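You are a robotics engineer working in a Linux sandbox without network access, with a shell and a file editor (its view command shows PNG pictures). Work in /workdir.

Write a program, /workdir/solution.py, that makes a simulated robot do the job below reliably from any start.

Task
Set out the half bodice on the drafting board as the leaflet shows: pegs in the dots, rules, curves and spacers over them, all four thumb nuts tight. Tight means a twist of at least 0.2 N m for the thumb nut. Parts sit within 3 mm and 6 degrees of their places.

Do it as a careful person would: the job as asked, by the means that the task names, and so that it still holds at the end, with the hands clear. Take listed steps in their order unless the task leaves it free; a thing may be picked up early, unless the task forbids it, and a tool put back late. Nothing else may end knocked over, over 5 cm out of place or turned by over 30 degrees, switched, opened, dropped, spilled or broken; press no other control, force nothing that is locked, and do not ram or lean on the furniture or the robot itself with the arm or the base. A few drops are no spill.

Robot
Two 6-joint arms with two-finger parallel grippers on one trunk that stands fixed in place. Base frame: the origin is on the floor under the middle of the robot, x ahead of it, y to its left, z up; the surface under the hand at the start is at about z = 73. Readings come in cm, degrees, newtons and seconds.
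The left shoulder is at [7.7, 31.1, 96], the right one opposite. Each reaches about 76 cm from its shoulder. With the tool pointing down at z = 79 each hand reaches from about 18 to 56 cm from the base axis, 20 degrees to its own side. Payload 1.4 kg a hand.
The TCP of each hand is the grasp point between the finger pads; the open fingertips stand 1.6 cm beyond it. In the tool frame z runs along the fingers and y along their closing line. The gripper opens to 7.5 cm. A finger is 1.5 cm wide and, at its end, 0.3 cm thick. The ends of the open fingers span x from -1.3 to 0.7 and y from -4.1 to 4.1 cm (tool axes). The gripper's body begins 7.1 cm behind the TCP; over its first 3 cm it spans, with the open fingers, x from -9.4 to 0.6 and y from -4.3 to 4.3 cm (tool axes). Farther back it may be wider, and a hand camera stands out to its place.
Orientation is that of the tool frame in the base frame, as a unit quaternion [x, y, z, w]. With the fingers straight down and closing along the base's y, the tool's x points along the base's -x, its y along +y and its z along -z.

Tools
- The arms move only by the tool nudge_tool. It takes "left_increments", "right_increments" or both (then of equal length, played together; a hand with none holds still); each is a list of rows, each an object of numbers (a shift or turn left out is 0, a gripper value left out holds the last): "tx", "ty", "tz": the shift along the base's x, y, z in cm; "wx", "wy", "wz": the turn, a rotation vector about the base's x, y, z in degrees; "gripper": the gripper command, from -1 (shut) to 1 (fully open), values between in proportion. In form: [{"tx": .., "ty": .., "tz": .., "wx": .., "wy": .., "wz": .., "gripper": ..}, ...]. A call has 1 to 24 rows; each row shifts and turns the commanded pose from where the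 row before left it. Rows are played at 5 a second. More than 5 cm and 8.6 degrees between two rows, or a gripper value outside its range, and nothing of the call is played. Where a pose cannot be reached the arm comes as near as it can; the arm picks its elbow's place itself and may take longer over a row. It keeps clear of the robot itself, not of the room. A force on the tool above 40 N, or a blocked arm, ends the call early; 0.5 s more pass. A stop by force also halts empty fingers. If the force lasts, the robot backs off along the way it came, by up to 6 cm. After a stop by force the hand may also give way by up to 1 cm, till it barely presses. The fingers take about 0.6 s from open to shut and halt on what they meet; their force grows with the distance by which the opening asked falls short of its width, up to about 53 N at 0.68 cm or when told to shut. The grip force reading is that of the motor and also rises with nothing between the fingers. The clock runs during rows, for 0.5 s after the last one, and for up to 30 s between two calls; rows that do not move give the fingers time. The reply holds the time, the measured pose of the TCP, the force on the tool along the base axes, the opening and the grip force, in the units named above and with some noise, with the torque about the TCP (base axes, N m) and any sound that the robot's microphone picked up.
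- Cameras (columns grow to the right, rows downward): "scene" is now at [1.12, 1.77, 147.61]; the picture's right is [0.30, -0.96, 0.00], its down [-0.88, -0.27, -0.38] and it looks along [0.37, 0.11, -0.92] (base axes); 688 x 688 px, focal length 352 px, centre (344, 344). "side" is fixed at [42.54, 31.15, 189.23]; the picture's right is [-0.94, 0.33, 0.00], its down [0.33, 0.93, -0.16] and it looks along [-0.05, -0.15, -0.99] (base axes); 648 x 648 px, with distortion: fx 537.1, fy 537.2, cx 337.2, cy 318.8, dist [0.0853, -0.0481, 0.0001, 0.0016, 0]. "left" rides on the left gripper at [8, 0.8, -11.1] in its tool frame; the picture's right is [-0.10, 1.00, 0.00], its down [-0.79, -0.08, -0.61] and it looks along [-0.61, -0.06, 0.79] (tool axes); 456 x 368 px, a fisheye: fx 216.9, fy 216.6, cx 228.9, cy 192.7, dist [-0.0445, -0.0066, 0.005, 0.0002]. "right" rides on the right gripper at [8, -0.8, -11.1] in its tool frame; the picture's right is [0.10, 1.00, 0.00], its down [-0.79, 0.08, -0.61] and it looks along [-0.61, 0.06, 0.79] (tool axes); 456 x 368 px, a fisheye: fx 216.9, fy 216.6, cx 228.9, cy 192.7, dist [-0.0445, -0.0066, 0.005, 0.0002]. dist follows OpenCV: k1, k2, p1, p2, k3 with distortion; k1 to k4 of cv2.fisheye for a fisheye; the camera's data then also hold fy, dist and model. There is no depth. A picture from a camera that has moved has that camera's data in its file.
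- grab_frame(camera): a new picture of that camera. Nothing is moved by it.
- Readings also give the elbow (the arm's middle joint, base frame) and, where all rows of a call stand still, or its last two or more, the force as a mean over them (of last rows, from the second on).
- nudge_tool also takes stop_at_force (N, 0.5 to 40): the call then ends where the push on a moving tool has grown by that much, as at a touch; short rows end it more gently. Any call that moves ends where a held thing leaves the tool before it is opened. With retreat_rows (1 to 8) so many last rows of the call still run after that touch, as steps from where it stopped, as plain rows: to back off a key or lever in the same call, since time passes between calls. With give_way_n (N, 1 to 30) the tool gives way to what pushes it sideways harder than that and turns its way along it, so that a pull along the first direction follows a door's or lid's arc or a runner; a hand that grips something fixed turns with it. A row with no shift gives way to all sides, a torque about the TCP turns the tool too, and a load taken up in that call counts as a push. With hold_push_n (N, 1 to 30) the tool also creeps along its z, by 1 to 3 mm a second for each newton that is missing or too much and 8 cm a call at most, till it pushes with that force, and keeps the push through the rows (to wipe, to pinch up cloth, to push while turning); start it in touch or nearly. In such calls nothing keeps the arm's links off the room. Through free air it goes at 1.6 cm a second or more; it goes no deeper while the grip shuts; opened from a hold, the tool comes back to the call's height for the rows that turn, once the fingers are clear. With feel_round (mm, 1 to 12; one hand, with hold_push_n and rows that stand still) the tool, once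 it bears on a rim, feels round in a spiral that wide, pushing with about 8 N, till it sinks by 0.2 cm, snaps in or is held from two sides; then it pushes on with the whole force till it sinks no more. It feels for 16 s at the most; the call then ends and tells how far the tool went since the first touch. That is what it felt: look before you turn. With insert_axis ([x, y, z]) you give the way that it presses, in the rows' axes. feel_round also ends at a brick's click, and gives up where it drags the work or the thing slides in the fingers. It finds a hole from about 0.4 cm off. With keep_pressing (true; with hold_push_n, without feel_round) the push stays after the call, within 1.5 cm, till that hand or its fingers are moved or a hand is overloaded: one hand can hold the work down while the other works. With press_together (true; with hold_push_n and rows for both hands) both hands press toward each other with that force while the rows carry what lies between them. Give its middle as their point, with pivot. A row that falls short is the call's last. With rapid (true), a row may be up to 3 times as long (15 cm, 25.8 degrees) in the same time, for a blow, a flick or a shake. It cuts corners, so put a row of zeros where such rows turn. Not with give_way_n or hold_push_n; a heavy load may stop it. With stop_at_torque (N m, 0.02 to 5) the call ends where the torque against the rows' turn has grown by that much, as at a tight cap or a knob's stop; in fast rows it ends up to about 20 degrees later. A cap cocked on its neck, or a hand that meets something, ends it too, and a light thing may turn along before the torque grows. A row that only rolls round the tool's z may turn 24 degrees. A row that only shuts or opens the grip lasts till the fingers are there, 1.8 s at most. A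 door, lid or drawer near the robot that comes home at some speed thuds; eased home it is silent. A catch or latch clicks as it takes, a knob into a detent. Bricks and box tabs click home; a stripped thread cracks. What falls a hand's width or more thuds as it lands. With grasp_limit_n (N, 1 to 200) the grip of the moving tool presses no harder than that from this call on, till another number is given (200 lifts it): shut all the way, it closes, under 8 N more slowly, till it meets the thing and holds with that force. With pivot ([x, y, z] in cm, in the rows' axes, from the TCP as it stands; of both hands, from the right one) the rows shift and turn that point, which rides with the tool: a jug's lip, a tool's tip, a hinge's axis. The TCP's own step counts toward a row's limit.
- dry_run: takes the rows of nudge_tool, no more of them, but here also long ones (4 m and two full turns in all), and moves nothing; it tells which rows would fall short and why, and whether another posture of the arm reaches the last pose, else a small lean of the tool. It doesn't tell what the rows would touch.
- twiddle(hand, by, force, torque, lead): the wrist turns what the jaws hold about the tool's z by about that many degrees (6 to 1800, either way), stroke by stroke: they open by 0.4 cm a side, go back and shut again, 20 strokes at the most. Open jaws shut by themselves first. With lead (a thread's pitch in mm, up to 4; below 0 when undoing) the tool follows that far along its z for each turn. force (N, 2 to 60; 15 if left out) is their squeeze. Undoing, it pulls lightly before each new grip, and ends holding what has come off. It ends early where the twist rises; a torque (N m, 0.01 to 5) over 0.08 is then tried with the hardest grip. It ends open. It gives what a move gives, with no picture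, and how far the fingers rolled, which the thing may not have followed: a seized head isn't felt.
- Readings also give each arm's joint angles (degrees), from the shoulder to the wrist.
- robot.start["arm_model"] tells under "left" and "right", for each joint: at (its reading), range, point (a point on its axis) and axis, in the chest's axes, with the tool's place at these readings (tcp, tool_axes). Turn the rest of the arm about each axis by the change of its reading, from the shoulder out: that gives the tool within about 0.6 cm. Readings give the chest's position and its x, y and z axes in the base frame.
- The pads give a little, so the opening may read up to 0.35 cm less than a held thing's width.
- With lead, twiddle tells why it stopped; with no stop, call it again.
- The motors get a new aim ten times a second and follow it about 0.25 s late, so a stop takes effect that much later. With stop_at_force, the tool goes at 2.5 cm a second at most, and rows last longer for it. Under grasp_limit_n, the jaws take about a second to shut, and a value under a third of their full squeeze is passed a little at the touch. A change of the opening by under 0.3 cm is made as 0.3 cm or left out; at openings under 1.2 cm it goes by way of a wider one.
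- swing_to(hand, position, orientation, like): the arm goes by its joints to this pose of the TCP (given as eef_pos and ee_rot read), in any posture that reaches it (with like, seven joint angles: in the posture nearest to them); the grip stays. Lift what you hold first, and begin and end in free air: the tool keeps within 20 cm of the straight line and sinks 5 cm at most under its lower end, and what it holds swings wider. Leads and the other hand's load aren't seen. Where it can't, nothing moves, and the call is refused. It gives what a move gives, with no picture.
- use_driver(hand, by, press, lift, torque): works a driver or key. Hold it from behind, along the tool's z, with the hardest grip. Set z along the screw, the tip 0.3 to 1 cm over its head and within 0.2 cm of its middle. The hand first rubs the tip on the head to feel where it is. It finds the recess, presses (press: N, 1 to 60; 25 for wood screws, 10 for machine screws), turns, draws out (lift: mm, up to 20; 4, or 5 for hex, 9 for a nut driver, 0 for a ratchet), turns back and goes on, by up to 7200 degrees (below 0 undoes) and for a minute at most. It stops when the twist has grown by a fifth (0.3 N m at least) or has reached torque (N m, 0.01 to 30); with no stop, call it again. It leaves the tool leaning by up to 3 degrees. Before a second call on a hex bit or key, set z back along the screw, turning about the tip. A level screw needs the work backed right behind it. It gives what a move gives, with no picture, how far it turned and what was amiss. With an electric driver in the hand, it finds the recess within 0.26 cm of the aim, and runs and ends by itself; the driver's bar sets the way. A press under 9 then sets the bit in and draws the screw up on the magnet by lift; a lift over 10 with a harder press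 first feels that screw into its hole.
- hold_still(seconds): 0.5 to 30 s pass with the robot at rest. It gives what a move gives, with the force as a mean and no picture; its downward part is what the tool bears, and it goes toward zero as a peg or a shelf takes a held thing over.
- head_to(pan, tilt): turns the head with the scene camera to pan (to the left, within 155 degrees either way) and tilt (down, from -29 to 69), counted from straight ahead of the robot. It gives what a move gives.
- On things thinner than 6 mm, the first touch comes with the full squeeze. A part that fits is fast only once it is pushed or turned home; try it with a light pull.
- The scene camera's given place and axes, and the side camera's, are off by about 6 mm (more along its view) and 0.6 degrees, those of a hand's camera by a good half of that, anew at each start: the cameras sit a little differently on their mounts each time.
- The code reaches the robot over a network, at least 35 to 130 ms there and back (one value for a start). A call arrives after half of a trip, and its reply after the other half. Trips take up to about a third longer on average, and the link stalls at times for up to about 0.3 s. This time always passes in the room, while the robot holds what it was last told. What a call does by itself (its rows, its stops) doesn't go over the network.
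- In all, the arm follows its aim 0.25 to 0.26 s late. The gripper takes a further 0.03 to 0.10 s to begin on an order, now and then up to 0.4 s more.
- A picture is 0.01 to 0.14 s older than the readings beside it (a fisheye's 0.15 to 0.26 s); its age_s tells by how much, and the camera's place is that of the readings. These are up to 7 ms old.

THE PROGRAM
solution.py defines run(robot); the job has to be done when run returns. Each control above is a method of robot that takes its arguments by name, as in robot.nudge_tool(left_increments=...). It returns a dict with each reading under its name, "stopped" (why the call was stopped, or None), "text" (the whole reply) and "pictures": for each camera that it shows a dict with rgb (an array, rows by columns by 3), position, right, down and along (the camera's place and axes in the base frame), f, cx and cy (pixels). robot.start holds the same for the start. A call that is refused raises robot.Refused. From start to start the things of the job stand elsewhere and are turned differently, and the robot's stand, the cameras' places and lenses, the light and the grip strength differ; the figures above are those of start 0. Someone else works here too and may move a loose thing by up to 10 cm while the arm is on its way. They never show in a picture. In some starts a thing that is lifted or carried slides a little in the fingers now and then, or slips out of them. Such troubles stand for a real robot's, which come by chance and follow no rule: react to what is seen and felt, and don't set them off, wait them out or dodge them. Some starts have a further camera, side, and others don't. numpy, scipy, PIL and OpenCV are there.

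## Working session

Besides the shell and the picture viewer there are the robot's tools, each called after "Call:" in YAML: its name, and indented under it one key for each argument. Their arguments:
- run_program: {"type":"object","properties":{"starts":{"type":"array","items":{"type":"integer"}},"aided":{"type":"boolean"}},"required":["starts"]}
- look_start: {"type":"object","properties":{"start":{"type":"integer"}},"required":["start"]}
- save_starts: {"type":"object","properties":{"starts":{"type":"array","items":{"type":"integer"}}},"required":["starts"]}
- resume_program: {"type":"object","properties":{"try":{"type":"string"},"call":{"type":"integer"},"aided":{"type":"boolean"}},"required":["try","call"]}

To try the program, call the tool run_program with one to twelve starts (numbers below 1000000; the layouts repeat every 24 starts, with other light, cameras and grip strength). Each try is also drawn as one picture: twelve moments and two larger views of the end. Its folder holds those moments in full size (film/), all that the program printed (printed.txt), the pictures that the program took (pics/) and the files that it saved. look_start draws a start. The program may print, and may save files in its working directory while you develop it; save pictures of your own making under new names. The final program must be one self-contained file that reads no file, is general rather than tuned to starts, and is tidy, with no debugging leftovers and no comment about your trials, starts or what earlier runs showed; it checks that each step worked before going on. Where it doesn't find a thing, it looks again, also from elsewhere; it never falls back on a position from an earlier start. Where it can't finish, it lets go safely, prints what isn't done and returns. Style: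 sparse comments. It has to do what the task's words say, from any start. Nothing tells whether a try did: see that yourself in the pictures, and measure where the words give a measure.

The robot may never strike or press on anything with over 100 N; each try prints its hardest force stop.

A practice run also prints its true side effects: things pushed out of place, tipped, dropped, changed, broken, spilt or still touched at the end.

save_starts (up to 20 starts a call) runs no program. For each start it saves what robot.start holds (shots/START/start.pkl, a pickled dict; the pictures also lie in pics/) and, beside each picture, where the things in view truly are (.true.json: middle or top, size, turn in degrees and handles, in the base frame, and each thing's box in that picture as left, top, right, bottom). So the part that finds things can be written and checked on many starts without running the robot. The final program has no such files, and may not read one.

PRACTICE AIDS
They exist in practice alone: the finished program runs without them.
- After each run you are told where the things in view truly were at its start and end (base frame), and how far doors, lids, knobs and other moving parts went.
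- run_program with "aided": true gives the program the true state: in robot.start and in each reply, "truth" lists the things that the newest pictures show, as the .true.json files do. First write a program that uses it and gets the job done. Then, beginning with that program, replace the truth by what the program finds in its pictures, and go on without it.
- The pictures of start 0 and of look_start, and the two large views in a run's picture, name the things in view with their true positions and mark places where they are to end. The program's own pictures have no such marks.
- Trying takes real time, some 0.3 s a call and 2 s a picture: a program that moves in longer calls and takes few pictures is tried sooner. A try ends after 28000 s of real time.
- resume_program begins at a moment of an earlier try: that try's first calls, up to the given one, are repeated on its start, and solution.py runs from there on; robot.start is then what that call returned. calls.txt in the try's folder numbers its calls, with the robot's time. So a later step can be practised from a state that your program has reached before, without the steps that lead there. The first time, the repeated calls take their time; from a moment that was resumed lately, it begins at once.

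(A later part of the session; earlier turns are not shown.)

```bash
cd /workdir; cat src/f_table.py src/g_plan.py
```

```text
# ---------------------------------------------------------------- what stands where

WORK_AREA = ((14, 82), (-55, 84))
LEAFLET = box(6.0, 21.5) + (6.0, 0, 0)
LEAFLET_TOP = TABLE + 36
CARRY = TOP + 6.0


class Thing:
    def __init__(self, name, shape, pose=None):
        self.name, self.shape, self.pose = name, shape, pose
        self.lifted = self.placed = False


class Relief:
    """Heights of everything on the table, also widened by some margins."""
    STEP, CORNER, MARGINS = 0.2, np.array([-30.0, -90.0]), (0.2, 0.4, 0.6, 1.2)

    def __init__(self, solids):
        z = np.full((650, 1000), TABLE, np.float32)
        for outline, top in sorted(solids, key=lambda solid: solid[1]):
            cells = np.rint(((outline[:, :2] - self.CORNER) / self.STEP - 0.5)[:, ::-1] * 16).astype(np.int32)
            cv2.fillPoly(z, [cells], float(top), shift=4)
        sizes = [2 * round(m / self.STEP) - 1 for m in self.MARGINS]
        self.maps = [cv2.dilate(z, cv2.getStructuringElement(cv2.MORPH_ELLIPSE, (s, s))) for s in sizes]

    def depth(self, X, level):
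        """How deep the deepest of each set of points lies in something."""
        cell = ((X[..., :2] - self.CORNER) / self.STEP).astype(int)
        return (self.maps[level][cell[..., 0].clip(0, 649), cell[..., 1].clip(0, 999)] - X[..., 2]).max(-1)

    def crowding(self, T, opening):
        """What it costs to have the hand at each of the poses T; infinite where it would touch something."""
        tips, roots = apply(T, finger_points(opening, FINGER[:5])), apply(T, finger_points(opening, FINGER[5:]))
        body = apply(T, BODY)
        hit = (self.depth(tips, 0) > 0.25) | (self.depth(roots, 2) > -0.2) | (self.depth(body, 2) > -0.5)
        tight = 4.0 * (self.depth(tips, 1) > 0.25) + 1.5 * (self.depth(tips, 2) > 0.25)
        tight += 2.0 * (self.depth(roots, 3) > -0.5) + 2.0 * (self.depth(body, 3) > -1.5)
        room = off_plate(np.concatenate([roots, body], -2))
        return np.where(hit | (room < 0.3), np.inf, tight + 4 * np.maximum(1.8 - room, 0) ** 2)


def off_plate(X, under=-np.inf):
    """How far each set of points keeps from the plate that the arms stand on."""
    x, y, z = np.moveaxis(X, -1, 0)
    return np.where(z > under, np.max([x - PLATE_X, np.abs(y) - PLATE_Y, z - PLATE_Z[1]], 0), np.inf).min(-1)


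def hide_thing(picture, shape, T, margin=0.3):
    X = apply(T, shape.core)
    sizes = 1.2 * picture.f[0] * (shape.width / 2 + margin) / norm(X - picture.place[:3, 3], axis=1)
    for uv, size in zip(np.rint(picture.pixel(X)).astype(int), sizes):
        cv2.circle(picture.open, uv.tolist(), int(size) + 2, 0, -1)


def hide_prism(picture, outline, low, high):
    X = resample(outline, 2.0)[0] * (1, 1, 0)
    picture.hide_hull(np.vstack([X + low * UP, X + high * UP]), 1)


def band(X, D, inside, outside):
    """Points just inside an outline, which count for it, and just outside, which count against it."""
    out = np.cross(D, UP)
    return np.vstack([X - inside * out, X + outside * out]), np.repeat([1, -1], len(X)) / len(X)


def find_slabs(picture, shape, area, z):
    """Scores and poses of where such a rule or curve may lie at height z, the best first."""
    X, weights = band(shape.outline, shape.ways, 0.45, 0.7)
    layers = [(np.minimum(picture.patches(shape.hue, picture.span(5, z)) / 0.6, 1) - 0.5, X, weights)]
    yaws = rad(np.arange(0, 180 if shape.reversible or shape.lopsided else 360, 3))
    return [(score, levelled(T, z)) for score, T in picture.search(layers, z + 0.7 * THICK, area, yaws) if score > 0.3]


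def find_discs(picture, shape, area, z):
    """The same for a nut or a spacer, which has to stand out from the ground on nearly all sides."""
    step, radius = 0.15, shape.width / 2
    xs, ys = (np.arange(lo - 3, hi + 3, step) for lo, hi in area)
    uv = picture.pixel(vec(xs[:, None], ys, z + 0.6 * shape.height))
    if shape is SPACER:
        image = -np.log(picture.rgb.max(2) + 10) - 0.5 * np.ptp(picture.rgb, axis=2) / (picture.grey + 15)
    else:
        image = picture.patches(GOLD, picture.span(5, z))
    view, seen = cv2.GaussianBlur(picture.sample(image, uv), (0, 0), 1.3), picture.sample(picture.open, uv) > 0
    steps = []
    for way in ring(0, 1, 16)[0][:, :2]:
        inner, outer = (-np.rint(way * r / step).astype(int) for r in (0.62 * radius, radius + 0.75))
        steps.append((np.roll(view, inner, (0, 1)) - np.roll(view, outer, (0, 1))) * np.roll(seen, inner, (0, 1)))
    score = cv2.GaussianBlur(np.sort(np.minimum(steps, 0.7), 0)[2:8].mean(0), (0, 0), 1)[20:-20, 20:-20]
    peaks = np.argwhere((score == cv2.dilate(score, np.ones((21, 21)))) & (score > 0.15))
    return [(score[i, j], shift((xs[i + 20], ys[j + 20], z))) for i, j in sorted(map(tuple, peaks), key=lambda p: -score[p])]


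def find_leaflet(picture, board):
    y = np.arange(-25, 25.1, 0.5)
    weights = np.where(np.abs(y) < 21.3, 1.0, -1.0) / len(y)
    layers = [(picture.contrast(), np.vstack([vec(0.5, y, 0), vec(-0.7, y, 0)]), np.r_[weights, -weights])]
    return picture.search(layers, TABLE, ((board[0, 3] + 19, 78), (-20, 50)), rad(np.arange(-24, 25, 1.5)))[0][1]


def find_rack(picture):
    X, weights = band(*resample(RACK, 0.4), 0.6, 1.3)
    layers = [(np.minimum(picture.colour(WOOD, True) / 0.13, 1) - 0.5, X, weights)]
    score, T = picture.search(layers, RACK_TOP - 0.6, WORK_AREA, rad(np.arange(0, 180, 2)))[0]
    return levelled(T, TABLE) if score > 0.35 else None


def polar(arm, T):
    """A tool pose as reach, heading, height, yaw from that heading, tilt and roll."""
    x, y, z = T[:3, 3] - arm.foot * (1, 1, 0)
    heading = np.arctan2(y, x)
    yaw, pitch, roll = Rotation.from_matrix(T[:3, :3] @ about(1, np.pi)).as_euler("ZYX")
    return np.array([np.hypot(x, y), heading, z, wrap(yaw - heading), -pitch, roll])


def from_polar(arm, c):
    r, heading, z, yaw, tilt, roll = np.moveaxis(np.asarray(c, float), -1, 0)
    R = about(2, heading + yaw) @ about(1, -tilt) @ about(0, roll) @ about(1, np.pi)
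    return pose(R, vec(r * np.cos(heading), r * np.sin(heading), z) + arm.foot * (1, 1, 0))


class Table:
    """The robot's knowledge of the table, and its ways of moving and looking over it."""

    def __init__(self, robot):
        self.robot = robot
        self.arms = [Arm(robot, "left"), Arm(robot, "right")]
        self.board = self.leaflet = self.rack = None
        self.scene_error = np.eye(4)
        self.things = []

    def relief(self, without=None):
        solids = []
        if self.board is not None:
            solids += [(apply(self.board, BOARD), TOP), (apply(self.leaflet, LEAFLET), LEAFLET_TOP)]
            solids += [(apply(self.board, PEG.outline + STUDS[s]), TOP + STUD_HEIGHT[s]) for s in STUDS]
        if self.rack is not None:
            solids.append((apply(self.rack, RACK), RACK_TOP))
        for thing in self.things:
            if thing is not without and thing.pose is not None:
                X = apply(thing.pose, thing.shape.outline + thing.shape.height * UP)
                solids.append((X, X[:, 2].max()))
        return Relief(solids)

    def travel(self, arm, T, opening=None):
        """Swing round the arm's foot to T, drawing in or rising where something is in the way."""
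        for other in self.arms:
            if other is not arm and not other.parked and not arm.parked is None:
                self.park(other)
        arm.parked = False
        if arm.astray:
            arm.find_aim()
        a, b = polar(arm, arm.tool), polar(arm, T)
        relief = self.relief(arm.load and arm.load[0])
        fingers = finger_points(max(arm.opening, opening or 0), FINGER[::2])
        carried = fingers[:1] if arm.load is None else apply(arm.load[1], arm.load[0].shape.outline[::3])
        t = np.linspace(0, 1, 41)[:, None]
        hump = np.minimum(1, 4 * np.minimum(t, 1 - t))
        options = []
        for inward, upward in ((0, 0), (0, 3), (4, 1), (-4, 1), (8, 2), (0, 8), (-8, 4), (14, 4), (8, 10), (20, 8)):
            s = t if inward == upward == 0 else np.clip(1.3 * t - 0.15, 0, 1)
            path = from_polar(arm, a + s * (b - a) + np.sin(hump * np.pi / 2) * (-inward, 0, upward, 0, 0, 0))
            hand, load = apply(path, np.vstack([fingers, BODY])), apply(path, carried)
            faults = np.maximum(-slack(arm.solve(path, 1)), 0) + np.maximum(relief.depth(hand, 3) + 1.0, 0)
            faults += np.maximum(relief.depth(load, 3) + 1.0, 0)
            faults += np.maximum(1.2 - np.minimum(off_plate(hand), off_plate(load, PLATE_Z[0] - 1.3)), 0)
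            options.append((faults[2:-2].sum() + 0.01 * len(options), path))
            if options[-1][0] < 0.2:
                break
        q = arm.solve(min(options, key=lambda option: option[0])[1])
        strides = np.abs(deg(np.diff(q, axis=0))) / (4.5, 4.5, 6, 6, 6, 7)
        s = np.r_[0, np.cumsum(strides.max(1) + 1e-6)]
        at = s[-1] * eased(int(1.4 * s[-1]) + 3)
        if not arm.follow(np.stack([np.interp(at, s, joint) for joint in q.T], 1), opening=opening):
            raise Trouble(f"the {arm.hand} arm was stopped on its way: {arm.reply['stopped']}")

    def park(self, arm):
        arm.parked = None
        self.travel(arm, from_polar(arm, (29, arm.side * rad(85), 97, 0, 0, 0)))
        arm.parked = True

    def scene(self):
        for arm in self.arms:
            if not arm.parked:
                self.park(arm)
        picture = Picture(self.robot.grab_frame(camera="scene")["pictures"]["scene"])
        picture.place = picture.place @ self.scene_error
        u, v = picture.pixel(grid(range(22, 58), range(-35, 65), [TABLE])).astype(int).clip(0, len(picture.grey) - 1).T
        picture.balance(picture.rgb[v, u])
        hide_prism(picture, box(PLATE_X, PLATE_Y), *PLATE_Z)
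        return picture

    def hide_known(self, picture, without=None, only_placed=False):
        for thing in self.things:
            if thing is not without and thing.pose is not None and (thing.placed or not only_placed):
                hide_thing(picture, thing.shape, thing.pose)

    def see_board(self, picture, wide=False):
        """The board's pose as this hand picture shows it, or None."""
        camera = picture.place
        frame = shift(camera[:3, 3] + 14 * camera[:3, 2])
        doubt, reaches = np.r_[[rad(0.3)] * 3, 0.4, 0.4, 0.15], (7, 4, 2, 1.5)
        if wide:
            picture.aim_at_board(self.board)
            doubt, reaches = np.r_[[rad(4)] * 3, 2, 2, 2], (10, 8, 6, 4, 2, 1.5)
        T, share, count, left = picture.fit_board(self.board, frame, doubt, reaches)
        T, picture.place = camera @ inv(picture.place) @ T, camera
        picture.quality = share, count, left
        return T if share > 0.6 and count > (90 if wide else 25) else None

    def viewpoints(self, arm, count):
        """Poses, as unlike as can be, from which the hand camera sees much of the board."""
        n, rng = 6000, np.random.default_rng(0)
        T = from_polar(arm, rng.uniform((22, -1.1, 84, -1.8, -0.25, 0), (60, 1.3, 91, 1.8, 0.65, 0), (n, 6)))
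        q = arm.solve(T, 1)
        picture = Picture(self.robot.start["pictures"][arm.hand])
        X = apply(inv(T @ arm.mount) @ self.board, LINES[0][::4])
        uv = picture.project(X)
        seen = ((norm(uv - (228, 140), axis=-1) < 170) & (uv[..., 1] < 210) & (uv[..., 1] > 10) & (norm(X, axis=-1) < 38)).mean(1)
        hand = apply(T, BODY)
        free = (slack(q) > 4) & (self.relief().depth(hand + (4, 0, 0), 3) < -6) & (hand[..., 0].min(1) > PLATE_X + 1)
        good = np.flatnonzero(free & (seen >= min(0.5, np.sort(seen[free])[-60])))
        chosen = [good[np.argmax(seen[good] + 0.02 * T[good, 2, 3] - 0.2 * np.abs(q[good, 5]))]]
        spread = q[good] * (1, 2, 1, 2, 2, 1)
        while len(chosen) < count:
            gaps = norm(spread[:, None] - q[chosen] * (1, 2, 1, 2, 2, 1), axis=2).min(1)
            chosen.append(good[gaps.argmax()])
        return T[chosen]

    def calibrate(self, arm, board_doubt):
        views, agree = [], 0
        for k, T in enumerate(self.viewpoints(arm, 18)):
            self.travel(arm, T, opening=(7.5, 2.5)[k % 2])
            arm.hold()
            view = arm.look()
            seen = self.see_board(view, wide=True)
            if seen is None:
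                continue
            view.board = inv(view.place) @ seen
            view.tips = [(side, view.fingertip(arm.tool, view.opening, side)) for side in (-1, 1)]
            views.append(view)
            board, agree = arm.calibrate(views, self.board, board_doubt)
            if agree >= 10:
                break
        if agree < 6:
            raise Trouble(f"the {arm.hand} hand's camera does not make out the board")
        self.board = board
        return views

    def survey(self):
        """Find the board and the leaflet, calibrate both arms and the head camera on the board."""
        picture = self.scene()
        self.board = picture.find_board(rad(np.arange(0, 360, 2)))
        self.leaflet = find_leaflet(picture, self.board)
        doubt = (1e-4, 1e-4, 0.03, 0.5, 0.5, 1e-3)
        self.board = levelled(picture.fit_board(self.board, self.board, doubt, (4, 3, 2, 1.5))[0], TOP)
        self.calibrate(self.arms[0], 1.0)
        self.calibrate(self.arms[1], 0.02)
        doubt = np.r_[[rad(0.6)] * 3, 0.6, 0.6, 0.9]
        seen = picture.fit_board(self.board, picture.place, doubt, (8, 6, 4, 2, 1.5))[0]
        self.scene_error = inv(picture.place) @ self.board @ inv(seen) @ picture.place
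        picture.place = picture.place @ self.scene_error
        self.leaflet = find_leaflet(picture, self.board)


# ---------------------------------------------------------------- choosing grips

TILTS = rad([-20, -10, 0, 10, 20, 28, 35, 42, 48])


def grip_height(shape):
    return 2.7 if shape is PEG else 0.35 if shape is NUT else 0


def hand_over(tilt):
    """The tool's pose with the fingertips on the ground and the pads around the origin."""
    R = pointing(0, tilt)
    middle = R @ (np.interp(deg(tilt), (-22, 0, 45), (TIP_BACK, 0, TIP_FRONT)), 0, TIP_Z)
    lowest = min((R @ (x, 0, TIP_Z))[2] for x in (TIP_FRONT, TIP_BACK))
    return pose(R, (-middle[0], 0, -lowest))


def grips(shape):
    """Tool poses in the part's frame, and what each costs."""
    hands = np.array([hand_over(tilt) for tilt in TILTS])
    costs = (deg(TILTS) / 22) ** 2 + 1.0 * (TILTS < 0)
    if shape.round:
        return lift(grip_height(shape)) @ hands, costs
    off_centre = norm(shape.spine, axis=1)
    bend = np.abs(np.gradient(np.unwrap(shape.headings))) / 0.5
    by_hole = norm(shape.spine[:, None] - shape.holes, axis=2).min(1)
    k = np.flatnonzero((off_centre < 7) & (bend < 0.25) & (by_hole > 0.9))[::2]
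    ways = [0] if shape.reversible else [0, np.pi]
    spots = np.concatenate([flat(*shape.spine[k].T, shape.headings[k] + way) for way in ways])
    spot_costs = np.tile((off_centre[k] / 3) ** 2 + 5 * bend[k] + 0.5 * (by_hole[k] < 2), len(ways))
    return (spots[:, None] @ hands).reshape(-1, 4, 4), (spot_costs[:, None] + costs).ravel()


def turns(shape):
    """The turns that leave the part looking the same."""
    return flat(0, 0, 0, rad(np.arange(0, 360, 10 if shape.round else 180 if shape.reversible else 360)))


def gape(shape):
    return shape.width + (1.6 if shape is PEG else 1.0)


def pose_costs(arm, relief, T, opening):
    """What it costs to come straight down to each of the poses T."""
    shape, T = T.shape[:-2], T.reshape(-1, 4, 4)
    costs = np.full(len(T), np.inf)
    k = np.flatnonzero(slack(arm.solve(T, 0)) > -8)
    if len(k):
        q = arm.solve(T[k], 2)
        high = lift(np.maximum(CARRY + 1.6 - T[k, 2, 3], 2)) @ T[k]
        room = np.minimum(slack(q), slack(arm.solve(high, 2)))
        k, q, room = k[room > 0], q[room > 0], room[room > 0]
    if len(k):
        straight = np.maximum(48 - deg(q[:, 2]), 0) / 12
        costs[k] = relief.crowding(T[k], opening) + 3 / (1 + room / 3) + straight + 0.3 * q[:, 5] ** 2 + 2 * q[:, 4] ** 2
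    return costs.reshape(shape)


def grip_costs(arm, relief, shape, places, G, opening):
    """For each place of the part and each grip: the cost, and the part's pose turned to suit."""
    turned = places[..., None, :, :] @ turns(shape)
    costs = pose_costs(arm, relief, turned[..., None, :, :] @ G, opening)
    return costs.min(-2), np.take_along_axis(turned, costs.argmin(-2)[..., None, None], -3)


def round_nut(seat, yaw, grip, height=0.2):
    """The tool's pose round a nut that stands at that height over its seat."""
    return flat(*seat[:3, 3], yaw) @ lift(height) @ grip


def turning_room(arm, relief, seat, grip):
    """The longest row of yaws, clockwise, through which the hand can turn a nut."""
    x, y = seat[:2, 3] - arm.foot[:2]
    yaws = np.arctan2(y, x) + rad(np.arange(100, -101, -5))
    T = round_nut(seat, yaws, grip)
    free = np.isfinite(relief.crowding(T, gape(NUT))) & (off_plate(apply(T, BODY)) > 1.3)
    free &= np.minimum(slack(arm.solve(T)), slack(arm.solve(lift(2) @ T))) > 4
    return max((row[good] for row, good in zip(*(np.split(a, np.flatnonzero(~free)) for a in (yaws, free)))), key=len)


def put_costs(arm, relief, shape, goal, G):
    """The same for the goal. A rule may lean on its pins so that the hand clears the plate; a nut needs room to turn."""
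    if shape is NUT:
        rooms = [turning_room(arm, relief, goal, grip) for grip in G]
        ends = np.array([flat(*goal[:3, 3], yaws[max(len(yaws) // 2 - 6, 0)] if len(yaws) else 0) for yaws in rooms])
        strokes = np.array([40 / len(yaws) if len(yaws) > 6 else np.inf for yaws in rooms])
        return strokes + (deg(TILTS) / 12) ** 2 + pose_costs(arm, relief, ends @ G, gape(NUT)), ends
    leans = np.zeros(1) if shape.round else np.array([0, -4, 4, -7, 7])
    first, axis = shape.holes[0], unit(shape.holes[-1] - shape.holes[0])
    goals = goal @ shift(first) @ pose(rot(np.outer(rad(leans), axis))) @ shift(-first)
    costs, ends = grip_costs(arm, relief, shape, goals, G, shape.width + 0.7)
    costs += (leans[:, None] / 4) ** 2 + (deg(np.arccos(-G[:, 2, 2].clip(-1, 1))) / 22) ** 2
    return costs.min(0), ends[costs.argmin(0), np.arange(len(G))]


class Leg:
    """One pick and put: the arm, the tool's pose in the part's frame, the part's pose at both ends."""

    def __init__(self, cost, arm, grip, start, end, final):
        self.cost, self.arm, self.grip, self.start, self.end, self.final = cost, arm, grip, start, end, final


def resting_places(board, relief, shape):
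    """Bare spots of the board where a part can be laid down for a new grip."""
    yaws = [0] if shape.round else rad(np.arange(0, 180 if shape.reversible else 360, 22.5))
    x, y, yaw = grid(np.arange(-15, 20, 2.5), np.arange(-6, 10, 2.5), yaws).T
    places = board @ flat(x, y, 0, yaw)
    return places[relief.depth(apply(places, np.vstack([shape.outline[::2], shape.holes])), 3) < 0.1]


def plan(arms, relief, board, thing, goal):
    """The first leg of the cheapest way to bring a thing to goal, directly or by way of the board."""
    shape = thing.shape
    G, own = grips(shape)
    picks = {arm: grip_costs(arm, relief, shape, thing.pose, G, gape(shape)) for arm in arms}
    puts = {arm: put_costs(arm, relief, shape, goal, G) for arm in arms}
    legs = []
    for arm in arms:
        costs = own + picks[arm][0] + puts[arm][0]
        k = costs.argmin()
        legs.append(Leg(costs[k], arm, G[k], picks[arm][1][k], puts[arm][1][k], True))
    if shape is not PEG and min(leg.cost for leg in legs) > 8:
        places = resting_places(board, relief, shape)
        onward = np.full(len(places), 60.0)
        for arm in arms:
            costs = own + puts[arm][0]
            k = promising(costs, G)
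            if len(k) and len(places):
                onward = np.minimum(onward, (costs[k] + grip_costs(arm, relief, shape, places, G[k], gape(shape))[0]).min(1))
        keep = np.argsort(onward + 0.1 * norm(places[:, :3, 3] - board[:3, 3], axis=1))[:200]
        for arm in arms:
            costs = own + picks[arm][0]
            k = promising(costs, G)
            if len(k) and len(keep):
                there, ends = grip_costs(arm, relief, shape, places[keep], G[k], gape(shape))
                total = 5 + costs[k] + there + onward[keep, None]
                i, j = np.unravel_index(total.argmin(), total.shape)
                legs.append(Leg(total[i, j], arm, G[k[j]], picks[arm][1][k[j]], ends[i, j], False))
    best = min(legs, key=lambda leg: leg.cost)
    return best if np.isfinite(best.cost) else None


def promising(costs, G):
    """The cheapest few grips, no two of them much alike."""
    chosen = []
    for k in np.argsort(costs)[:np.isfinite(costs).sum()]:
        if len(chosen) < 8 and all(norm(G[k, :3, 3] - G[j, :3, 3]) / 2 + norm(G[k, :3, :3] - G[j, :3, :3]) * 2.5 > 1 for j in chosen):
            chosen.append(k)
    return np.array(chosen, int)
```

```bash
cd /workdir; cat src/h_stock.py src/i_hands.py src/j_job.py
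```

```text
# ---------------------------------------------------------------- finding the loose things

def find_pegs(picture, centre, radius):
    """Likely poses of upright pegs round centre, the best first."""
    side = unit(np.cross(UP, picture.place[:3, 3] - centre))
    shaft = np.outer(np.linspace(1.9, 4.3, 7), UP)
    ends = np.outer((0.2, 0.7, 5.0, 5.4), UP)
    X = np.vstack([shaft - 0.15 * side, shaft + 0.15 * side, shaft - 0.75 * side, shaft + 0.75 * side, ends])
    weights = np.r_[[1 / 14] * 14, [-1 / 18] * 18]
    steps = np.arange(-radius, radius, 0.15)
    places = centre + vec(steps[:, None], steps, 0)
    gold = np.minimum(picture.colour(GOLD, True) / 0.2, 1) * picture.open
    score = (picture.sample(gold, picture.pixel(places[:, :, None] + X)) @ weights).astype(np.float32)
    score = cv2.GaussianBlur(score, (0, 0), 1)
    peaks = np.argwhere((score == cv2.dilate(score, np.ones((17, 17)))) & (score > 0.35))
    return [shift(places[i, j]) for i, j in sorted(map(tuple, peaks), key=lambda p: -score[p])]


def right_way_round(picture, shape, T):
    """Turn a rule end for end if its middle hole shows at the other place."""
    if shape.lopsided:
        spots = apply(T, np.array([1, -1])[:, None, None] * (shape.holes[1] + ring(0, 0.2, 6)[0]) + UP * THICK)
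        beside = spots + 0.8 * (T @ flat(0, 0, 0, shape.headings[0]))[:3, 1] * np.array([1, -1] * 3)[:, None]
        level = picture.sample(picture.grey, picture.pixel(spots)) / (picture.sample(picture.grey, picture.pixel(beside)) + 1)
        here, there = level.mean(1)
        if picture.shows(spots).all() and there < min(here - 0.1, 0.85):
            return T @ flat(0, 0, 0, np.pi)
    return T


def find_lying(picture, shape, area, z):
    return (find_discs if shape.round else find_slabs)(picture, shape, area, z)


def apart(A, B):
    return norm(A[:2, 3] - B[:2, 3])


class Stock(Table):
    def __init__(self, robot):
        super().__init__(robot)
        self.things = [Thing(name, shape) for name, (shape, _) in PARTS.items()]
        for name, shape, count in (("peg", PEG, 5), ("nut", NUT, 4), ("spacer", SPACER, 3)):
            self.things += [Thing(name, shape) for _ in range(count)]
        self.empty_spots = []

    def loose(self, shape):
        return [thing for thing in self.things if thing.shape is shape and not thing.placed]

    def on_board(self, T):
        return (np.abs((inv(self.board) @ T)[:2, 3]) < BOARD[2, :2]).all()

    def spot_lying(self, picture, shape, area):
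        """Scores and poses of such things on the table or on the board, the best first."""
        everything = picture.open.copy()
        hide_prism(picture, apply(self.board, BOARD), TOP - 0.5, TOP)
        found = find_lying(picture, shape, area, TABLE)
        picture.open = everything - picture.open
        found += [(score, T) for score, T in find_lying(picture, shape, area, TOP) if self.on_board(T)
                  and norm(apply(self.board, list(PINS.values()))[:, :2] - T[:2, 3], axis=1).min() > 1.2]
        picture.open = everything
        return sorted(found, key=lambda item: -item[0])

    def take_stock(self):
        """Find all that is not yet in its place, with the head camera."""
        picture = self.scene()
        hide_prism(picture, apply(self.leaflet, LEAFLET), TABLE, LEAFLET_TOP)
        self.hide_known(picture, only_placed=True)
        for shape in [shape for shape, _ in PARTS.values()] + [PEG, NUT, SPACER]:
            if shape is PEG:
                self.spot_rack(picture)
                continue
            things = self.loose(shape)
            found = self.spot_lying(picture, shape, WORK_AREA) if things else []
            found = [T for score, T in found if score > (0.15 if shape.round else 0.45)
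                     and not any(name == things[0].name and apart(T, spot) < 1.5 for name, spot in self.empty_spots)]
            for thing, T in zip(things, found + [None] * len(things)):
                if T is not None:
                    T = picture.fit_part(shape, T, T, (1e-4, 1e-4, 0.03, 0.3, 0.3, 1e-3), (2, 1.5))[0]
                    T = right_way_round(picture, shape, T)
                    hide_thing(picture, shape, T, -0.1)
                thing.pose = T
        note("stock", [(t.name, None if t.pose is None else t.pose[:3, 3]) for t in self.things if not t.placed])  #D

    def spot_rack(self, picture):
        rack = find_rack(picture)
        if rack is None:
            return
        if self.rack is not None and rack[:3, 0] @ self.rack[:3, 0] < 0:
            rack = rack @ flat(0, 0, 0, np.pi)
        for k, peg in enumerate(thing for thing in self.things if thing.shape is PEG):
            if not peg.lifted:
                peg.pose = shift(apply(rack, (4.0 * k - 8, 0, PEG_IN_RACK - TABLE)))
        self.rack = rack
        hide_prism(picture, apply(rack, RACK * (1, 0.8, 1)), TABLE + 1, RACK_TOP + (1.5 if self.loose(PEG) else 0))

    def sight(self, arm, thing, search):
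        """Measure a loose thing with the hand camera. False if it is not there."""
        picture, shape, known = arm.look(), thing.shape, thing.pose
        hide_prism(picture, apply(self.leaflet, LEAFLET), TABLE + 1, TABLE + 25)
        self.hide_known(picture, only_placed=True)
        x, y, z = known[:3, 3]
        guesses = [known]
        if search and shape is PEG:
            guesses = find_pegs(picture, known[:3, 3], 3)
        elif search:
            guesses = [T for _, T in find_lying(picture, shape, ((x - 4, x + 4), (y - 4, y + 4)), z)[:3 if shape.round else 1]]
        others = [other.pose for other in self.loose(shape) if other.pose is not None]
        for guess in sorted(guesses, key=lambda T: apart(T, known))[:2] + [known] * search:
            if any(apart(guess, other) < apart(guess, known) for other in others):
                continue
            if shape.lopsided and guess[:3, 0] @ known[:3, 0] < 0:
                guess = guess @ flat(0, 0, 0, np.pi)
            doubt = (rad(0.2), rad(0.2), 1e-4 if shape.round else 0.04, 0.4, 0.4, 0.03)
            T, share, count, left = picture.fit_part(shape, guess, guess @ lift(shape.height), doubt, (6, 4, 2.5, 1.5), z + 1.8 * (shape is PEG) - 0.1)
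            note("sight", picture, thing, T, share, count, left[3:5], "moved", (T[:2, 3] - known[:2, 3]) * 10, deg(wrap(yaw_of(T) - yaw_of(known))))  #D
            if share > 0.45 and count >= 10:
                thing.pose = right_way_round(picture, shape, levelled(T, z))
                return True
        self.empty_spots.append((thing.name, known))
        thing.pose = None
        return False


# ---------------------------------------------------------------- taking and putting

PAD = np.array([[0.0, 0.0, 1.2]])
SLIDES = [(0, 0), (0.4, 0), (-0.4, 0), (0.8, 0), (-0.8, 0), (0, 3), (0, -3), (0, 6), (0, -6)]
PECKS = vec((0, 0, 1, -1, 0, 0, 2, -2), (0, 0, 0, 0, 0.8, -0.8, 0, 0), 0) * 0.12


def gripped(grip, start, tool):
    """A part's pose in the tool's frame once the jaws have squared it up between them."""
    off = shift(-PAD[0]) @ inv(start @ grip) @ tool @ shift(PAD[0])
    kept = pose(about(1, rotvec(off[:3, :3])[1]), off[:3, 3] * (1, 0, 1))
    return inv(grip @ shift(PAD[0]) @ kept @ shift(-PAD[0]))


def turned_like(shape, T, model):
    """T, turned as near to model as the part's symmetry allows."""
    if shape.round:
        return flat(*T[:3, 3], yaw_of(model))
    turned = T @ turns(shape)
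    return turned[np.abs(wrap(yaw_of(turned) - yaw_of(model))).argmin()]


class Hands(Stock):
    def take(self, leg, thing):
        """Grip a thing and lift it. False if it turns out to lie otherwise than the leg was planned for."""
        arm, shape = leg.arm, thing.shape
        above = grip_height(shape)
        self.travel(arm, lift(max(CARRY - leg.start[2, 3] - above, 3)) @ leg.start @ leg.grip, gape(shape))
        arm.hold()
        for attempt in range(5):
            if not self.sight(arm, thing, attempt == 0):
                self.rise(arm)
                return False
            start = turned_like(shape, thing.pose, leg.start)
            if apart(start, leg.start) > 1.5 or abs(wrap(yaw_of(start) - yaw_of(leg.start))) > rad(10):
                self.rise(arm)
                return False
            T = lift(shape.height - above + 0.8) @ start @ leg.grip
            if attempt == 4 or attempt and norm((apply(T, PAD) - apply(arm.tool, PAD))[:, :2]) < 0.25:
                break
            if attempt:
                arm.line(lift(2) @ T, rest=0)
            arm.line(T, rest=3)
        T = start @ leg.grip
        arm.line(lift(-0.1 if above else -0.35) @ T, speed=1.0, free=False)
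        if (apply(arm.tool, PAD) - apply(T, PAD))[0, 2] > 0.45:
            self.rise(arm)
            raise Trouble(f"the fingers came down on something beside the {thing.name}")
        arm.hold(5, opening=0)
        note("grip", thing.name, "off", (apply(arm.tool, PAD) - apply(T, PAD))[0] * 10, "width", arm.opening)  #D
        if not holding(arm, shape):
            self.let_go(arm, gape(shape))
            raise Trouble(f"the fingers did not close on the {thing.name}")
        arm.gripped = gripped(leg.grip, start, arm.tool)
        arm.load = thing, arm.gripped
        thing.lifted = True
        if shape is PEG:
            arm.line(lift(2.2) @ arm.tool, speed=0.7, rest=0, free=False)
        self.rise(arm)
        return True

    def rise(self, arm):
        T = arm.tool
        lowest = apply(T, PAD)[0, 2] - 0.5 if arm.load is None else (T @ arm.load[1])[2, 3]
        if lowest < CARRY - 0.5:
            arm.line(lift(CARRY - lowest) @ T, rest=0)

    def let_go(self, arm, opening):
        arm.hold(4, opening=opening)
        arm.load = None
        self.rise(arm)

    def see_load(self, arm, picture):
        """Measure how the load sits in the fingers; it may have slid or tipped between the pads."""
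        thing, tool, fingers = arm.load[0], arm.tool, picture.open
        shape = thing.shape
        if shape is PEG:
            picture.open = picture.whole
        frame = pose(about(2, yaw_of(tool)), apply(tool, PAD)[0])
        doubt = (rad(0.4), rad(1.2), 1e-4 if shape.round else rad(0.7), 0.2, 0.1, 0.04)
        fits = []
        for slide, tip in SLIDES:
            start = frame @ pose(about(1, rad(tip)), (slide, 0, 0)) @ inv(frame) @ tool @ arm.gripped
            T, share, count, _ = picture.fit_part(shape, start, frame, doubt, (3, 2, 1.5))
            fits.append((0.9 * count - 3 if fits else count, share, T))
            if fits[0][1] > 0.92:
                break
        best = max(fits, key=lambda fit: fit[0])
        _, share, T = best
        note("held", picture, thing, T, share, best[0], [k for k, f in enumerate(fits) if f is best], "moved", (inv(frame) @ T @ inv(tool @ arm.gripped) @ frame)[:3, 3] * 10, deg(rotvec((inv(frame) @ T @ inv(tool @ arm.gripped) @ frame)[:3, :3])))  #D
        if share > 0.45:
            arm.load = thing, inv(tool) @ T
            if best is not fits[0]:
                arm.gripped = arm.load[1]
        picture.open = fingers

    def inspect(self, arm):
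        """From one picture: how the load sits in the fingers, and where the board is."""
        thing = arm.load[0]
        if not holding(arm, thing.shape):
            raise Trouble(f"the {thing.name} slipped out of the fingers")
        picture = arm.look()
        self.see_load(arm, picture)
        hide_thing(picture, thing.shape, arm.tool @ arm.load[1])
        self.hide_known(picture, thing)
        board = self.see_board(picture)
        note("board", picture, None, board, *picture.quality[:2], "moved", None if board is None else (board[:3, 3] - self.board[:3, 3]) * 10)  #D
        return self.board if board is None else board

    def carry_over(self, arm, T):
        self.travel(arm, lift(CARRY - T[2, 3]) @ T @ inv(arm.load[1]))
        arm.hold()
        return self.inspect(arm)

    def lay_down(self, arm, end):
        thing = arm.load[0]
        self.carry_over(arm, end)
        arm.line(lift(1.0) @ end @ inv(arm.load[1]))
        self.push_down(arm, end)
        thing.pose = levelled(arm.tool @ arm.load[1], end[2, 3])
        self.let_go(arm, gape(thing.shape))

    def seat(self, leg, thing, mouths):
        """Bring the held thing's holes onto the pins, or a peg's tip into its hole. Gives where it is to end."""
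        arm, shape = leg.arm, thing.shape
        end = inv(self.board) @ leg.end
        mouths = mouths[norm((apply(end, shape.holes)[:, None] - mouths)[..., :2], axis=2).argmin(1)]
        span = mouths[-1] - mouths[0]
        entry = pose(rot(np.cross(span, UP) * span[2] / (span @ span + 1e-9)) @ end[:3, :3])
        entry[:3, 3] = (mouths - apply(entry, shape.holes))[[0, -1]].mean(0)
        gap = 0.5 + 0.022 * norm(span)
        board = self.carry_over(arm, leg.end)
        for peck in PECKS @ about(2, yaw_of(arm.tool)).T:
            for attempt in range(7):
                points, targets = apply(arm.load[1], shape.holes), apply(board, mouths) - 0.05 * UP + peck
                step, _, miss = arm.wrist_step(points, targets)
                over = (apply(arm.tool, points) - targets)[:, 2].min()
                note("aim", "step", deg(step), "miss", miss * 10, "over", over)  #D
                if not 0.5 * gap < over < gap + 0.7 or np.abs(step).max() > rad(1.5):
                    q = arm.solve(board @ entry @ inv(arm.load[1]))
                    hover = arm.true(q + DOWN * gap / jacobian(q, points)[:, 2, 1].mean())
                    if over < gap + 1.5:
                        arm.line(lift(2) @ hover, rest=0)
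                    arm.line(hover, rest=3)
                elif miss < 0.07 or attempt == 6:
                    break
                else:
                    arm.trim(points, targets, 0.04)
                board = self.inspect(arm)
            z = targets[:, 2].mean()
            depth = z - arm.dip(points.mean(0), z - 0.55)
            note("dip", depth, arm.arc_misses(arm.q, points, targets).ravel() * 10, arm.reply[arm.hand + "_ft_force"])  #D
            if depth > 0.07 and self.catch_thread(arm, board @ end, z) if shape is NUT else depth > 0.25 and self.push_down(arm, board @ end):
                return board @ end
            arm.look(); note("MISSED", thing.name); truth_note(thing.name)  #D
            arm.line(lift(z + gap + 2 - apply(arm.tool, points)[:, 2].mean()) @ arm.tool, rest=2)
            board = self.inspect(arm)
        raise Trouble(f"the {thing.name} does not go on")

    def push_down(self, arm, goal):
        """Lower the load to goal in short steps. False if it sticks on the way."""
        held = arm.load[1]
        left = (arm.tool @ held)[2, 3] - goal[2, 3]
        for _ in range(8):
            arm.line(lift(max(left - 1.1, -0.5)) @ goal @ inv(held), speed=0.6, rest=1, free=False)
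            before, left = left, (arm.tool @ held)[2, 3] - goal[2, 3]
            note("down", left, (inv(goal) @ arm.tool @ held)[:2, 3] * 10, deg(rotvec((inv(goal) @ arm.tool @ held)[:3, :3])), arm.reply[arm.hand + "_ft_force"])  #D
            if left > before - 0.15 or left < 0.05:
                break
        return left < 0.3

    def catch_thread(self, arm, seat, stud_top):
        """Turn the held nut with a light push. True if it has sunk onto its stud."""
        held = arm.load[1]
        yaws = turning_room(arm, self.relief(arm.load[0]), seat, inv(held))
        height = stud_top - seat[2, 3]
        wind(arm, seat, inv(held), yaws[-1] if len(yaws) else nut_yaw(arm, seat) - 0.5, (height - 0.5, height - 0.8), free=False)
        sunk = stud_top - (arm.tool @ held)[2, 3]
        note("thread", sunk, (inv(seat) @ arm.tool @ held)[:2, 3] * 10, arm.reply[arm.hand + "_ft_force"], arm.reply[arm.hand + "_moment"])  #D
        return sunk > 0.35 and apart(arm.tool @ held, seat) < 0.5

    def run_down(self, arm, thing, seat):
        """Screw a nut down, stroke by stroke, and tighten it."""
        relief, (G, own) = self.relief(thing), grips(NUT)
        rooms = [turning_room(arm, relief, seat, grip) for grip in G]
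        k = np.argmin([cost + 80 / (len(yaws) + 0.01) for cost, yaws in zip(own, rooms)])
        grip, yaws = G[k], rooms[k]
        note("strokes", deg(TILTS[k]), deg(yaws[0] - yaws[-1]))  #D
        arm.load, thing.pose = None, seat
        if abs(arm.tool[2, 2] - grip[2, 2]) > 0.01:
            self.let_go(arm, gape(NUT))
            self.travel(arm, round_nut(seat, yaws[0], grip, 4))
            arm.line(round_nut(seat, yaws[0], grip))
        turned, snug = 0, False
        while turned < rad(3600):
            wind(arm, seat, grip, yaws[0], rapid=True, free=turned < rad(500), regrip=gape(NUT))
            note("back", (arm.tool @ inv(grip))[:3, 3] - seat[:3, 3], arm.opening)  #D
            if not holding(arm, NUT):
                raise Trouble("the nut is not on its stud")
            if snug and tighten(arm, seat, grip) or turned > rad(SHORT_NUT):
                return
            brisk = turned + yaws[0] - yaws[-1] < rad(1850)
            snug = not wind(arm, seat, grip, yaws[-1], rapid=brisk, rest=0, free=False, stop_at_torque=0.25)
            turned += yaws[0] - nut_yaw(arm, seat)
            note("cw", deg(turned), (arm.tool @ inv(grip))[:3, 3] - seat[:3, 3], arm.opening, arm.reply[arm.hand + "_ft_force"], arm.reply[arm.hand + "_moment"])  #D
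        raise Trouble("the nut does not get tight")


def nut_yaw(arm, seat):
    x, y = seat[:2, 3] - arm.foot[:2]
    return np.arctan2(y, x) + wrap(yaw_of(arm.tool) + np.pi - np.arctan2(y, x))


def wind(arm, seat, grip, yaw, heights=(0.2, 0.2), rapid=False, rest=1, **options):
    """Swing the hand round a stud."""
    start = nut_yaw(arm, seat)
    n = int(abs(deg(yaw - start)) / (14 if rapid else 7.5)) + 2
    t = (np.arange(1, n + 1) / n + eased(n)) / 2 if rapid else np.linspace(0.04, 1, n)
    path = round_nut(seat, start + t * (yaw - start), grip, np.interp(t, (0, 1), heights))
    return arm.follow(arm.solve(path), rest, rapid=rapid, **options)


def tighten(arm, seat, grip):
    """Turn on in small steps till the wrist feels twice the twist that is asked for, on top of its own friction."""
    start, twists = nut_yaw(arm, seat), []
    for step in rad(np.arange(2, 30, 2)):
        arm.follow([arm.solve(round_nut(seat, start - step, grip))], free=False)
        twists.append(arm.reply[arm.hand + "_moment"][2])
        if min(twists[-2:]) > 0.5 and len(twists) > 1:
            break
    note("tighten", twists)  #D
    return max(twists) > 0.42


def holding(arm, shape):
    return abs(arm.opening - shape.width + 0.12) < 0.35


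# ---------------------------------------------------------------- the job

class Job(Hands):
    def choose(self, place):
        """The thing that is easiest to bring to a place, and the first leg of its way."""
        goal = self.board @ place.pose
        options = [(plan(self.arms, self.relief(thing), self.board, thing, goal), thing)
                   for thing in self.loose(place.shape) if thing.pose is not None]
        options = [option for option in options if option[0] is not None]
        if not options:
            raise Trouble(f"nothing for {place.name} is in sight and in reach")
        return min(options, key=lambda option: option[0].cost)

    def bring(self, place):
        """Take one leg toward filling a place. True once it is filled."""
        leg, thing = self.choose(place)
        arm = leg.arm
        note("PLAN", place.name, arm.hand, leg.final, leg.cost, "tilt", deg(lean_of(leg.grip @ pose(about(1, np.pi)))), deg(arm.solve(leg.start @ leg.grip)).round(), deg(arm.solve(leg.end @ leg.grip)).round())  #D
        if not self.take(leg, thing):
            if thing.pose is None:
                self.take_stock()
            return False
        if not leg.final:
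            self.lay_down(arm, leg.end)
            return False
        end = self.seat(leg, thing, place.mouths)
        if thing.shape is NUT:
            self.run_down(arm, thing, end)
        self.let_go(arm, thing.shape.width + 0.8)
        thing.pose, thing.placed = self.board @ place.pose, True
        self.confirm(arm, thing)
        return True

    def confirm(self, arm, thing):
        """Look whether a thing that was let go lies in its place."""
        arm.hold()
        picture, shape = arm.look(), thing.shape
        fingers = picture.open.copy()
        self.hide_known(picture)
        board = self.see_board(picture)
        goal = thing.pose if board is None else board @ inv(self.board) @ thing.pose
        picture.open = fingers
        doubt = (rad(1), rad(1), 1e-4 if shape.round else rad(1), 0.2, 0.2, 0.2)
        T, share, count, left = picture.fit_part(shape, goal, goal, doubt, (4, 2.5, 1.5), TOP)
        note("confirm", picture, thing, T, share, count, board is not None, (inv(goal) @ T)[:3, 3] * 10, deg(rotvec((inv(goal) @ T)[:3, :3])))  #D

    def set_out(self, place):
        for _ in range(9):
            checkpoint(self)  #D
            try:
                if self.bring(place):
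                    return
            except Trouble as trouble:
                note("TROUBLE", trouble)  #D
                self.recover()
        raise Trouble(f"{place.name} is not in place")

    def recover(self):
        """Empty the hands, and look anew where everything is."""
        for arm in self.arms:
            if arm.load is not None and holding(arm, arm.load[0].shape):
                self.set_aside(arm)
            elif not arm.parked:
                self.let_go(arm, max(arm.opening, 3))
        self.take_stock()

    def set_aside(self, arm):
        thing, held = arm.load
        relief = self.relief(thing)
        self.rise(arm)
        costs, ends = grip_costs(arm, relief, thing.shape, resting_places(self.board, relief, thing.shape), inv(held)[None], gape(thing.shape))
        if not np.isfinite(costs).any():
            raise Trouble(f"there is no room to lay the {thing.name} down")
        self.lay_down(arm, ends[costs.argmin(), 0])
```

```bash
cd /workdir; cat sm.py; cat ln.sh; cat vm.py; cat vn.py; cat dev.py; cat ck.py; ls runs | tail -5; ls runs/*031* | head -30; python3 sm.py 031
```

```text
import sys,re,glob
for d in sorted(glob.glob(f'runs/{sys.argv[1]}_start*'),key=lambda s:int(s.split('start')[1])):
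    out=[];cur=None;last=None
    for l in open(d+'/notes.txt'):
        m=re.search(r'PLAN the (.*) (left|right) (True|False) (\S+) tilt (\S+)',l)
        if m:
            w=m[1].split();name=w[0][:3] if w[-1]=='part' else w[0][:2]+w[-2][:2].title()
            if name!=last: out.append(' '+name+':')
            last=name;t=float(m[5]);out.append(m[2][0].upper()+('%d'%t if t>5 else '')+('' if m[3]=='True' else '>'))
        elif ' dip ' in l: out.append('.')
        elif 'TROUBLE' in l: out.append('?' if 'in sight' in l else '!')
        elif ' STOP ' in l and 'torque' not in l: out.append('F')
        elif ' tighten ' in l: out.append('T')
        elif 'DONE' in l: out.append(' DONE')
        elif ' cpu ' in l: out.append(' '+' '.join(l.split()[1:3]))
    print(d.split('start')[1],re.sub(r'\?+','?',''.join(out)))
#!/bin/sh
# short log: ln.sh run
grep -v ' held \| board \|CHECK\| aim \| down \| stock ' runs/$1/notes.txt | cut -c1-170
# vm.py k x0 y0 x1 y1 cols run:num ...   (p suffix: plain)
from vn import *
k=int(sys.argv[1]);c=list(map(int,sys.argv[2:6]));ims=[]
for a in sys.argv[7:]:
    r,n=a.split(':');r=r if '_' in r else '031_start'+r
    ims+=show(r,[int(n.rstrip('p'))],k,c,n.endswith('p'))
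save('v/a.png',tile(ims,int(sys.argv[6])))
# view notes: vn.py run [filter] -> v/a.png
from dev import *
SH={**{n:s for n,(s,_) in PARTS.items()},'peg':PEG,'nut':NUT,'spacer':SPACER}
def pics(run):
    G=pickle.load(open(f"runs/{run}/notes.pkl","rb"))[0];F=sorted(glob.glob(f'runs/{run}/pics/*.png'),key=lambda f:int(os.path.basename(f).split('_')[0]))
    return dict(zip(G,F[-len(G):]))
def show(run,nums,k=2,crop=None,plain=False):
    N=pickle.load(open(f'runs/{run}/notes.pkl','rb'))[1];P=pics(run);ims=[]
    for n in nums:
        if nums and n not in nums: continue
        p=Picture(loadpic(P[n]));im=canvas(p,k);im*=230/np.percentile(im,98)
        for tag,m,place,op,name,T in N:
            if m!=n or T is None or plain: continue
            p.place=place
            if name is None: dots(im,p.pixel(apply(T,np.vstack([LINES[0],DOT_RIMS[0]]))),k,(0,255,0),1 if k>2 else 0)
            else: dots(im,p.pixel(apply(T,SH[name].silhouette(apply(inv(T),place[:3,3]))[0])),k,(255,0,0),1)
        if crop: im=im[crop[1]*k:crop[3]*k,crop[0]*k:crop[2]*k].copy()
        ims.append(label(im,str(n)))
    return ims
OFF=0
if __name__=='__main__':
    import argparse;a=argparse.ArgumentParser();a.add_argument('run');a.add_argument('nums',type=int,nargs='*');a.add_argument('-k',type=int,default=2);a.add_argument('-c',type=int,nargs=4);a.add_argument('-n',type=int,default=2);a.add_argument('-o',type=int,default=0);a.add_argument('-p',action='store_true');a=a.parse_args();OFF=a.o
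    save('v/a.png',tile(show(a.run,a.nums,a.k,a.c,a.p),a.n))
import pickle,json,glob,time,types,os,sys
exec(''.join(open(f).read() for f in sorted(glob.glob('/workdir/src/*.py'))))
np.set_printoptions(precision=2,suppress=True,linewidth=200)
def loadpic(f):
    d=json.load(open(f[:-4]+'.json'));d['rgb']=cv2.imread(f)[...,::-1];return d
def truth(st):
    T={}
    for f in glob.glob(f'/workdir/shots/{st%24}/pics/*.true.json'):
        for t in json.load(open(f))['things']:T[t['name'],tuple(t['centre'])]=t
    return list(T.values())
def startof(st): return pickle.load(open(f'/workdir/shots/{st}/start.pkl','rb'))
def save(n,a): cv2.imwrite(n,np.clip(a,0,255).astype(np.uint8)[...,::-1])
def tile(ims,cols):
    H=max(a.shape[0] for a in ims);W=max(a.shape[1] for a in ims)
    ims=[cv2.copyMakeBorder(a,0,H-a.shape[0],0,W-a.shape[1],0) for a in ims]
    while len(ims)%cols: ims.append(np.zeros_like(ims[0]))
    return np.vstack([np.hstack(ims[i:i+cols]) for i in range(0,len(ims),cols)])
def canvas(p,k=2): return cv2.resize(p.rgb,None,fx=k,fy=k,interpolation=cv2.INTER_CUBIC)
def dots(im,uv,k=2,col=(255,0,0),r=1):
    for u in np.reshape(uv,(-1,2)): cv2.circle(im,tuple(int(round(x)) for x in (u+.5)*k-.5),r,col,-1)
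def label(im,s): cv2.putText(im,s,(4,16),0,.55,(255,255,0),2);return im
def ortho(p,x0,x1,y0,y1,z,res,T=np.eye(4)):
    uv=p.pixel(apply(T,vec(np.arange(x1,x0,-res)[:,None],np.arange(y1,y0,-res),z))).astype(np.float32)
    return cv2.remap(p.rgb,uv,None,cv2.INTER_CUBIC)
def arms_of(run,c=None):
    C=pickle.load(open(f'/workdir/runs/{run}/cks.pkl','rb'));ck=C[c] if c else list(C.values())[-1];out={}
    for a in ck['arms']:
        x=Arm.__new__(Arm);x.__dict__.update(a);out[x.hand]=x
    return out,ck
def handpic(f,arms):
    a=arms['left' if 'left' in f else 'right'];p=Picture(loadpic(f))
    q=unchain(inv(shift(a.foot))@p.place@inv(a.given_mount));p.tool=a.true(q);p.place=p.tool@a.mount;return p
def picfiles(run): return sorted(glob.glob(f'/workdir/runs/{run}/pics/*.png'),key=lambda f:int(os.path.basename(f).split('_')[0]))
import sys,pickle,zlib,base64
run,c=sys.argv[1],int(sys.argv[2]);d=pickle.load(open(f'runs/{run}/cks.pkl','rb'))[c]
open('blob.py','w').write('BLOB=%r\n'%base64.b64encode(zlib.compress(pickle.dumps((c,d)))).decode())
031_start5
031_start6
031_start7
031_start8
031_start9
runs/031_start1:
calls.txt
cks.pkl
film
film.png
notes.pkl
notes.txt
pics
printed.txt
solution.py

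runs/031_start10:
calls.txt
cks.pkl
film
film.png
notes.pkl
notes.txt
pics
printed.txt
solution.py

runs/031_start11:
calls.txt
cks.pkl
film
film.png
notes.pkl
notes.txt
pics
1  peNe:L. peCh:L20. peSh:L10........!LL28. peMi:L35..? t808 w673
2  peNe:L10F........!L. peCh:LLLL. peSh:LF!FL.. peMi:LF!FL... peAr:LL10. gre:R........!R. red:L. blu:L. spNa:L....... spSh:L........!L. spMi:L28... ora:L... yel:L........!L....... pur:L28. pin:R20.... tea:R10>R20>L. thWa:R28. thSi:R35>L... thNa:R35>L.? t3450 w3627
3  peNe:L10. peCh:L10. peSh:L. peMi:L. peAr:L10. gre:R10. red:L. blu:L.. spNa:L10.... spSh:L20. spMi:R20. ora:L.. yel:L...... pur:R20>L........!L........!L........!L........!L........!L........ pin:R10... tea:R>L. thWa:R. thSi:LLR10. thNa:L28>?L? t2881 w3525
4  peNe:L. peCh:L20. peSh:L. peMi:L. peAr:L. gre:R. red:L. blu:L10. spNa:L20L28. spSh:R>L35. spMi:R35R20?R42? t853 w650
5  peNe:L. peCh:L. peSh:L. peMi:L. peAr:L. gre:L.. red:L. blu:L..... spNa:LL20... spSh:R20>R>R>R28>L.? spMi:R28? t1089 w917
6  peNe:L20...... peCh:L20.... peSh:L20. peMi:L20.... peAr:L20. gre:R. red:L. blu:L10. spNa:L20. spSh:L28...? t1078 w887
7  peNe:L. peCh:L. peSh:L.... peMi:L........ peAr:L. gre:L..... red:L. blu:L10. spNa:L. spSh:L. spMi:L20.. ora:L48>L. yel:L........!L... pur:R10>L. pin:R28. tea:R>L.. thWa:R10. thSi:L10.!L28>R42>L........!L........!L........!L........!L........!L........! t4353 w10971
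8  peNe:L. peCh:L. peSh:L. peMi:L. peAr:L. gre:L........!L. red:L. blu:L..... spNa:LLL20. spSh:L20.? t1254 w1060
9  peNe:L. peCh:L28L28L28L28L28L28L28L28L28 t484 w313
10  peNe:L.. peCh:L10. peSh:L. peMi:L.. peAr:L. gre:L. red:L. blu:L........!LLL. spNa:L... spSh:L28.....? t1134 w1017
11  peNe:L10. peCh:L10. peSh:L10. peMi:L10. peAr:L. gre:R........!L.. red:L. blu:L. spNa:L20. spSh:L28. spMi:R42... ora:L10. yel:L........!L....... pur:L10. pin:R20.... tea:R10>L. thWa:R10.T thSi:R. thNa:R28>L. thUn:R20..!? t2521 w2859
12  peNe:L10. peCh:L10. peSh:L. peMi:L. peAr:L. gre:L..... red:L. blu:L. spNa:L20. spSh:L20. spMi:R28. ora:L. yel:L........!L........! t1348 w1295
```

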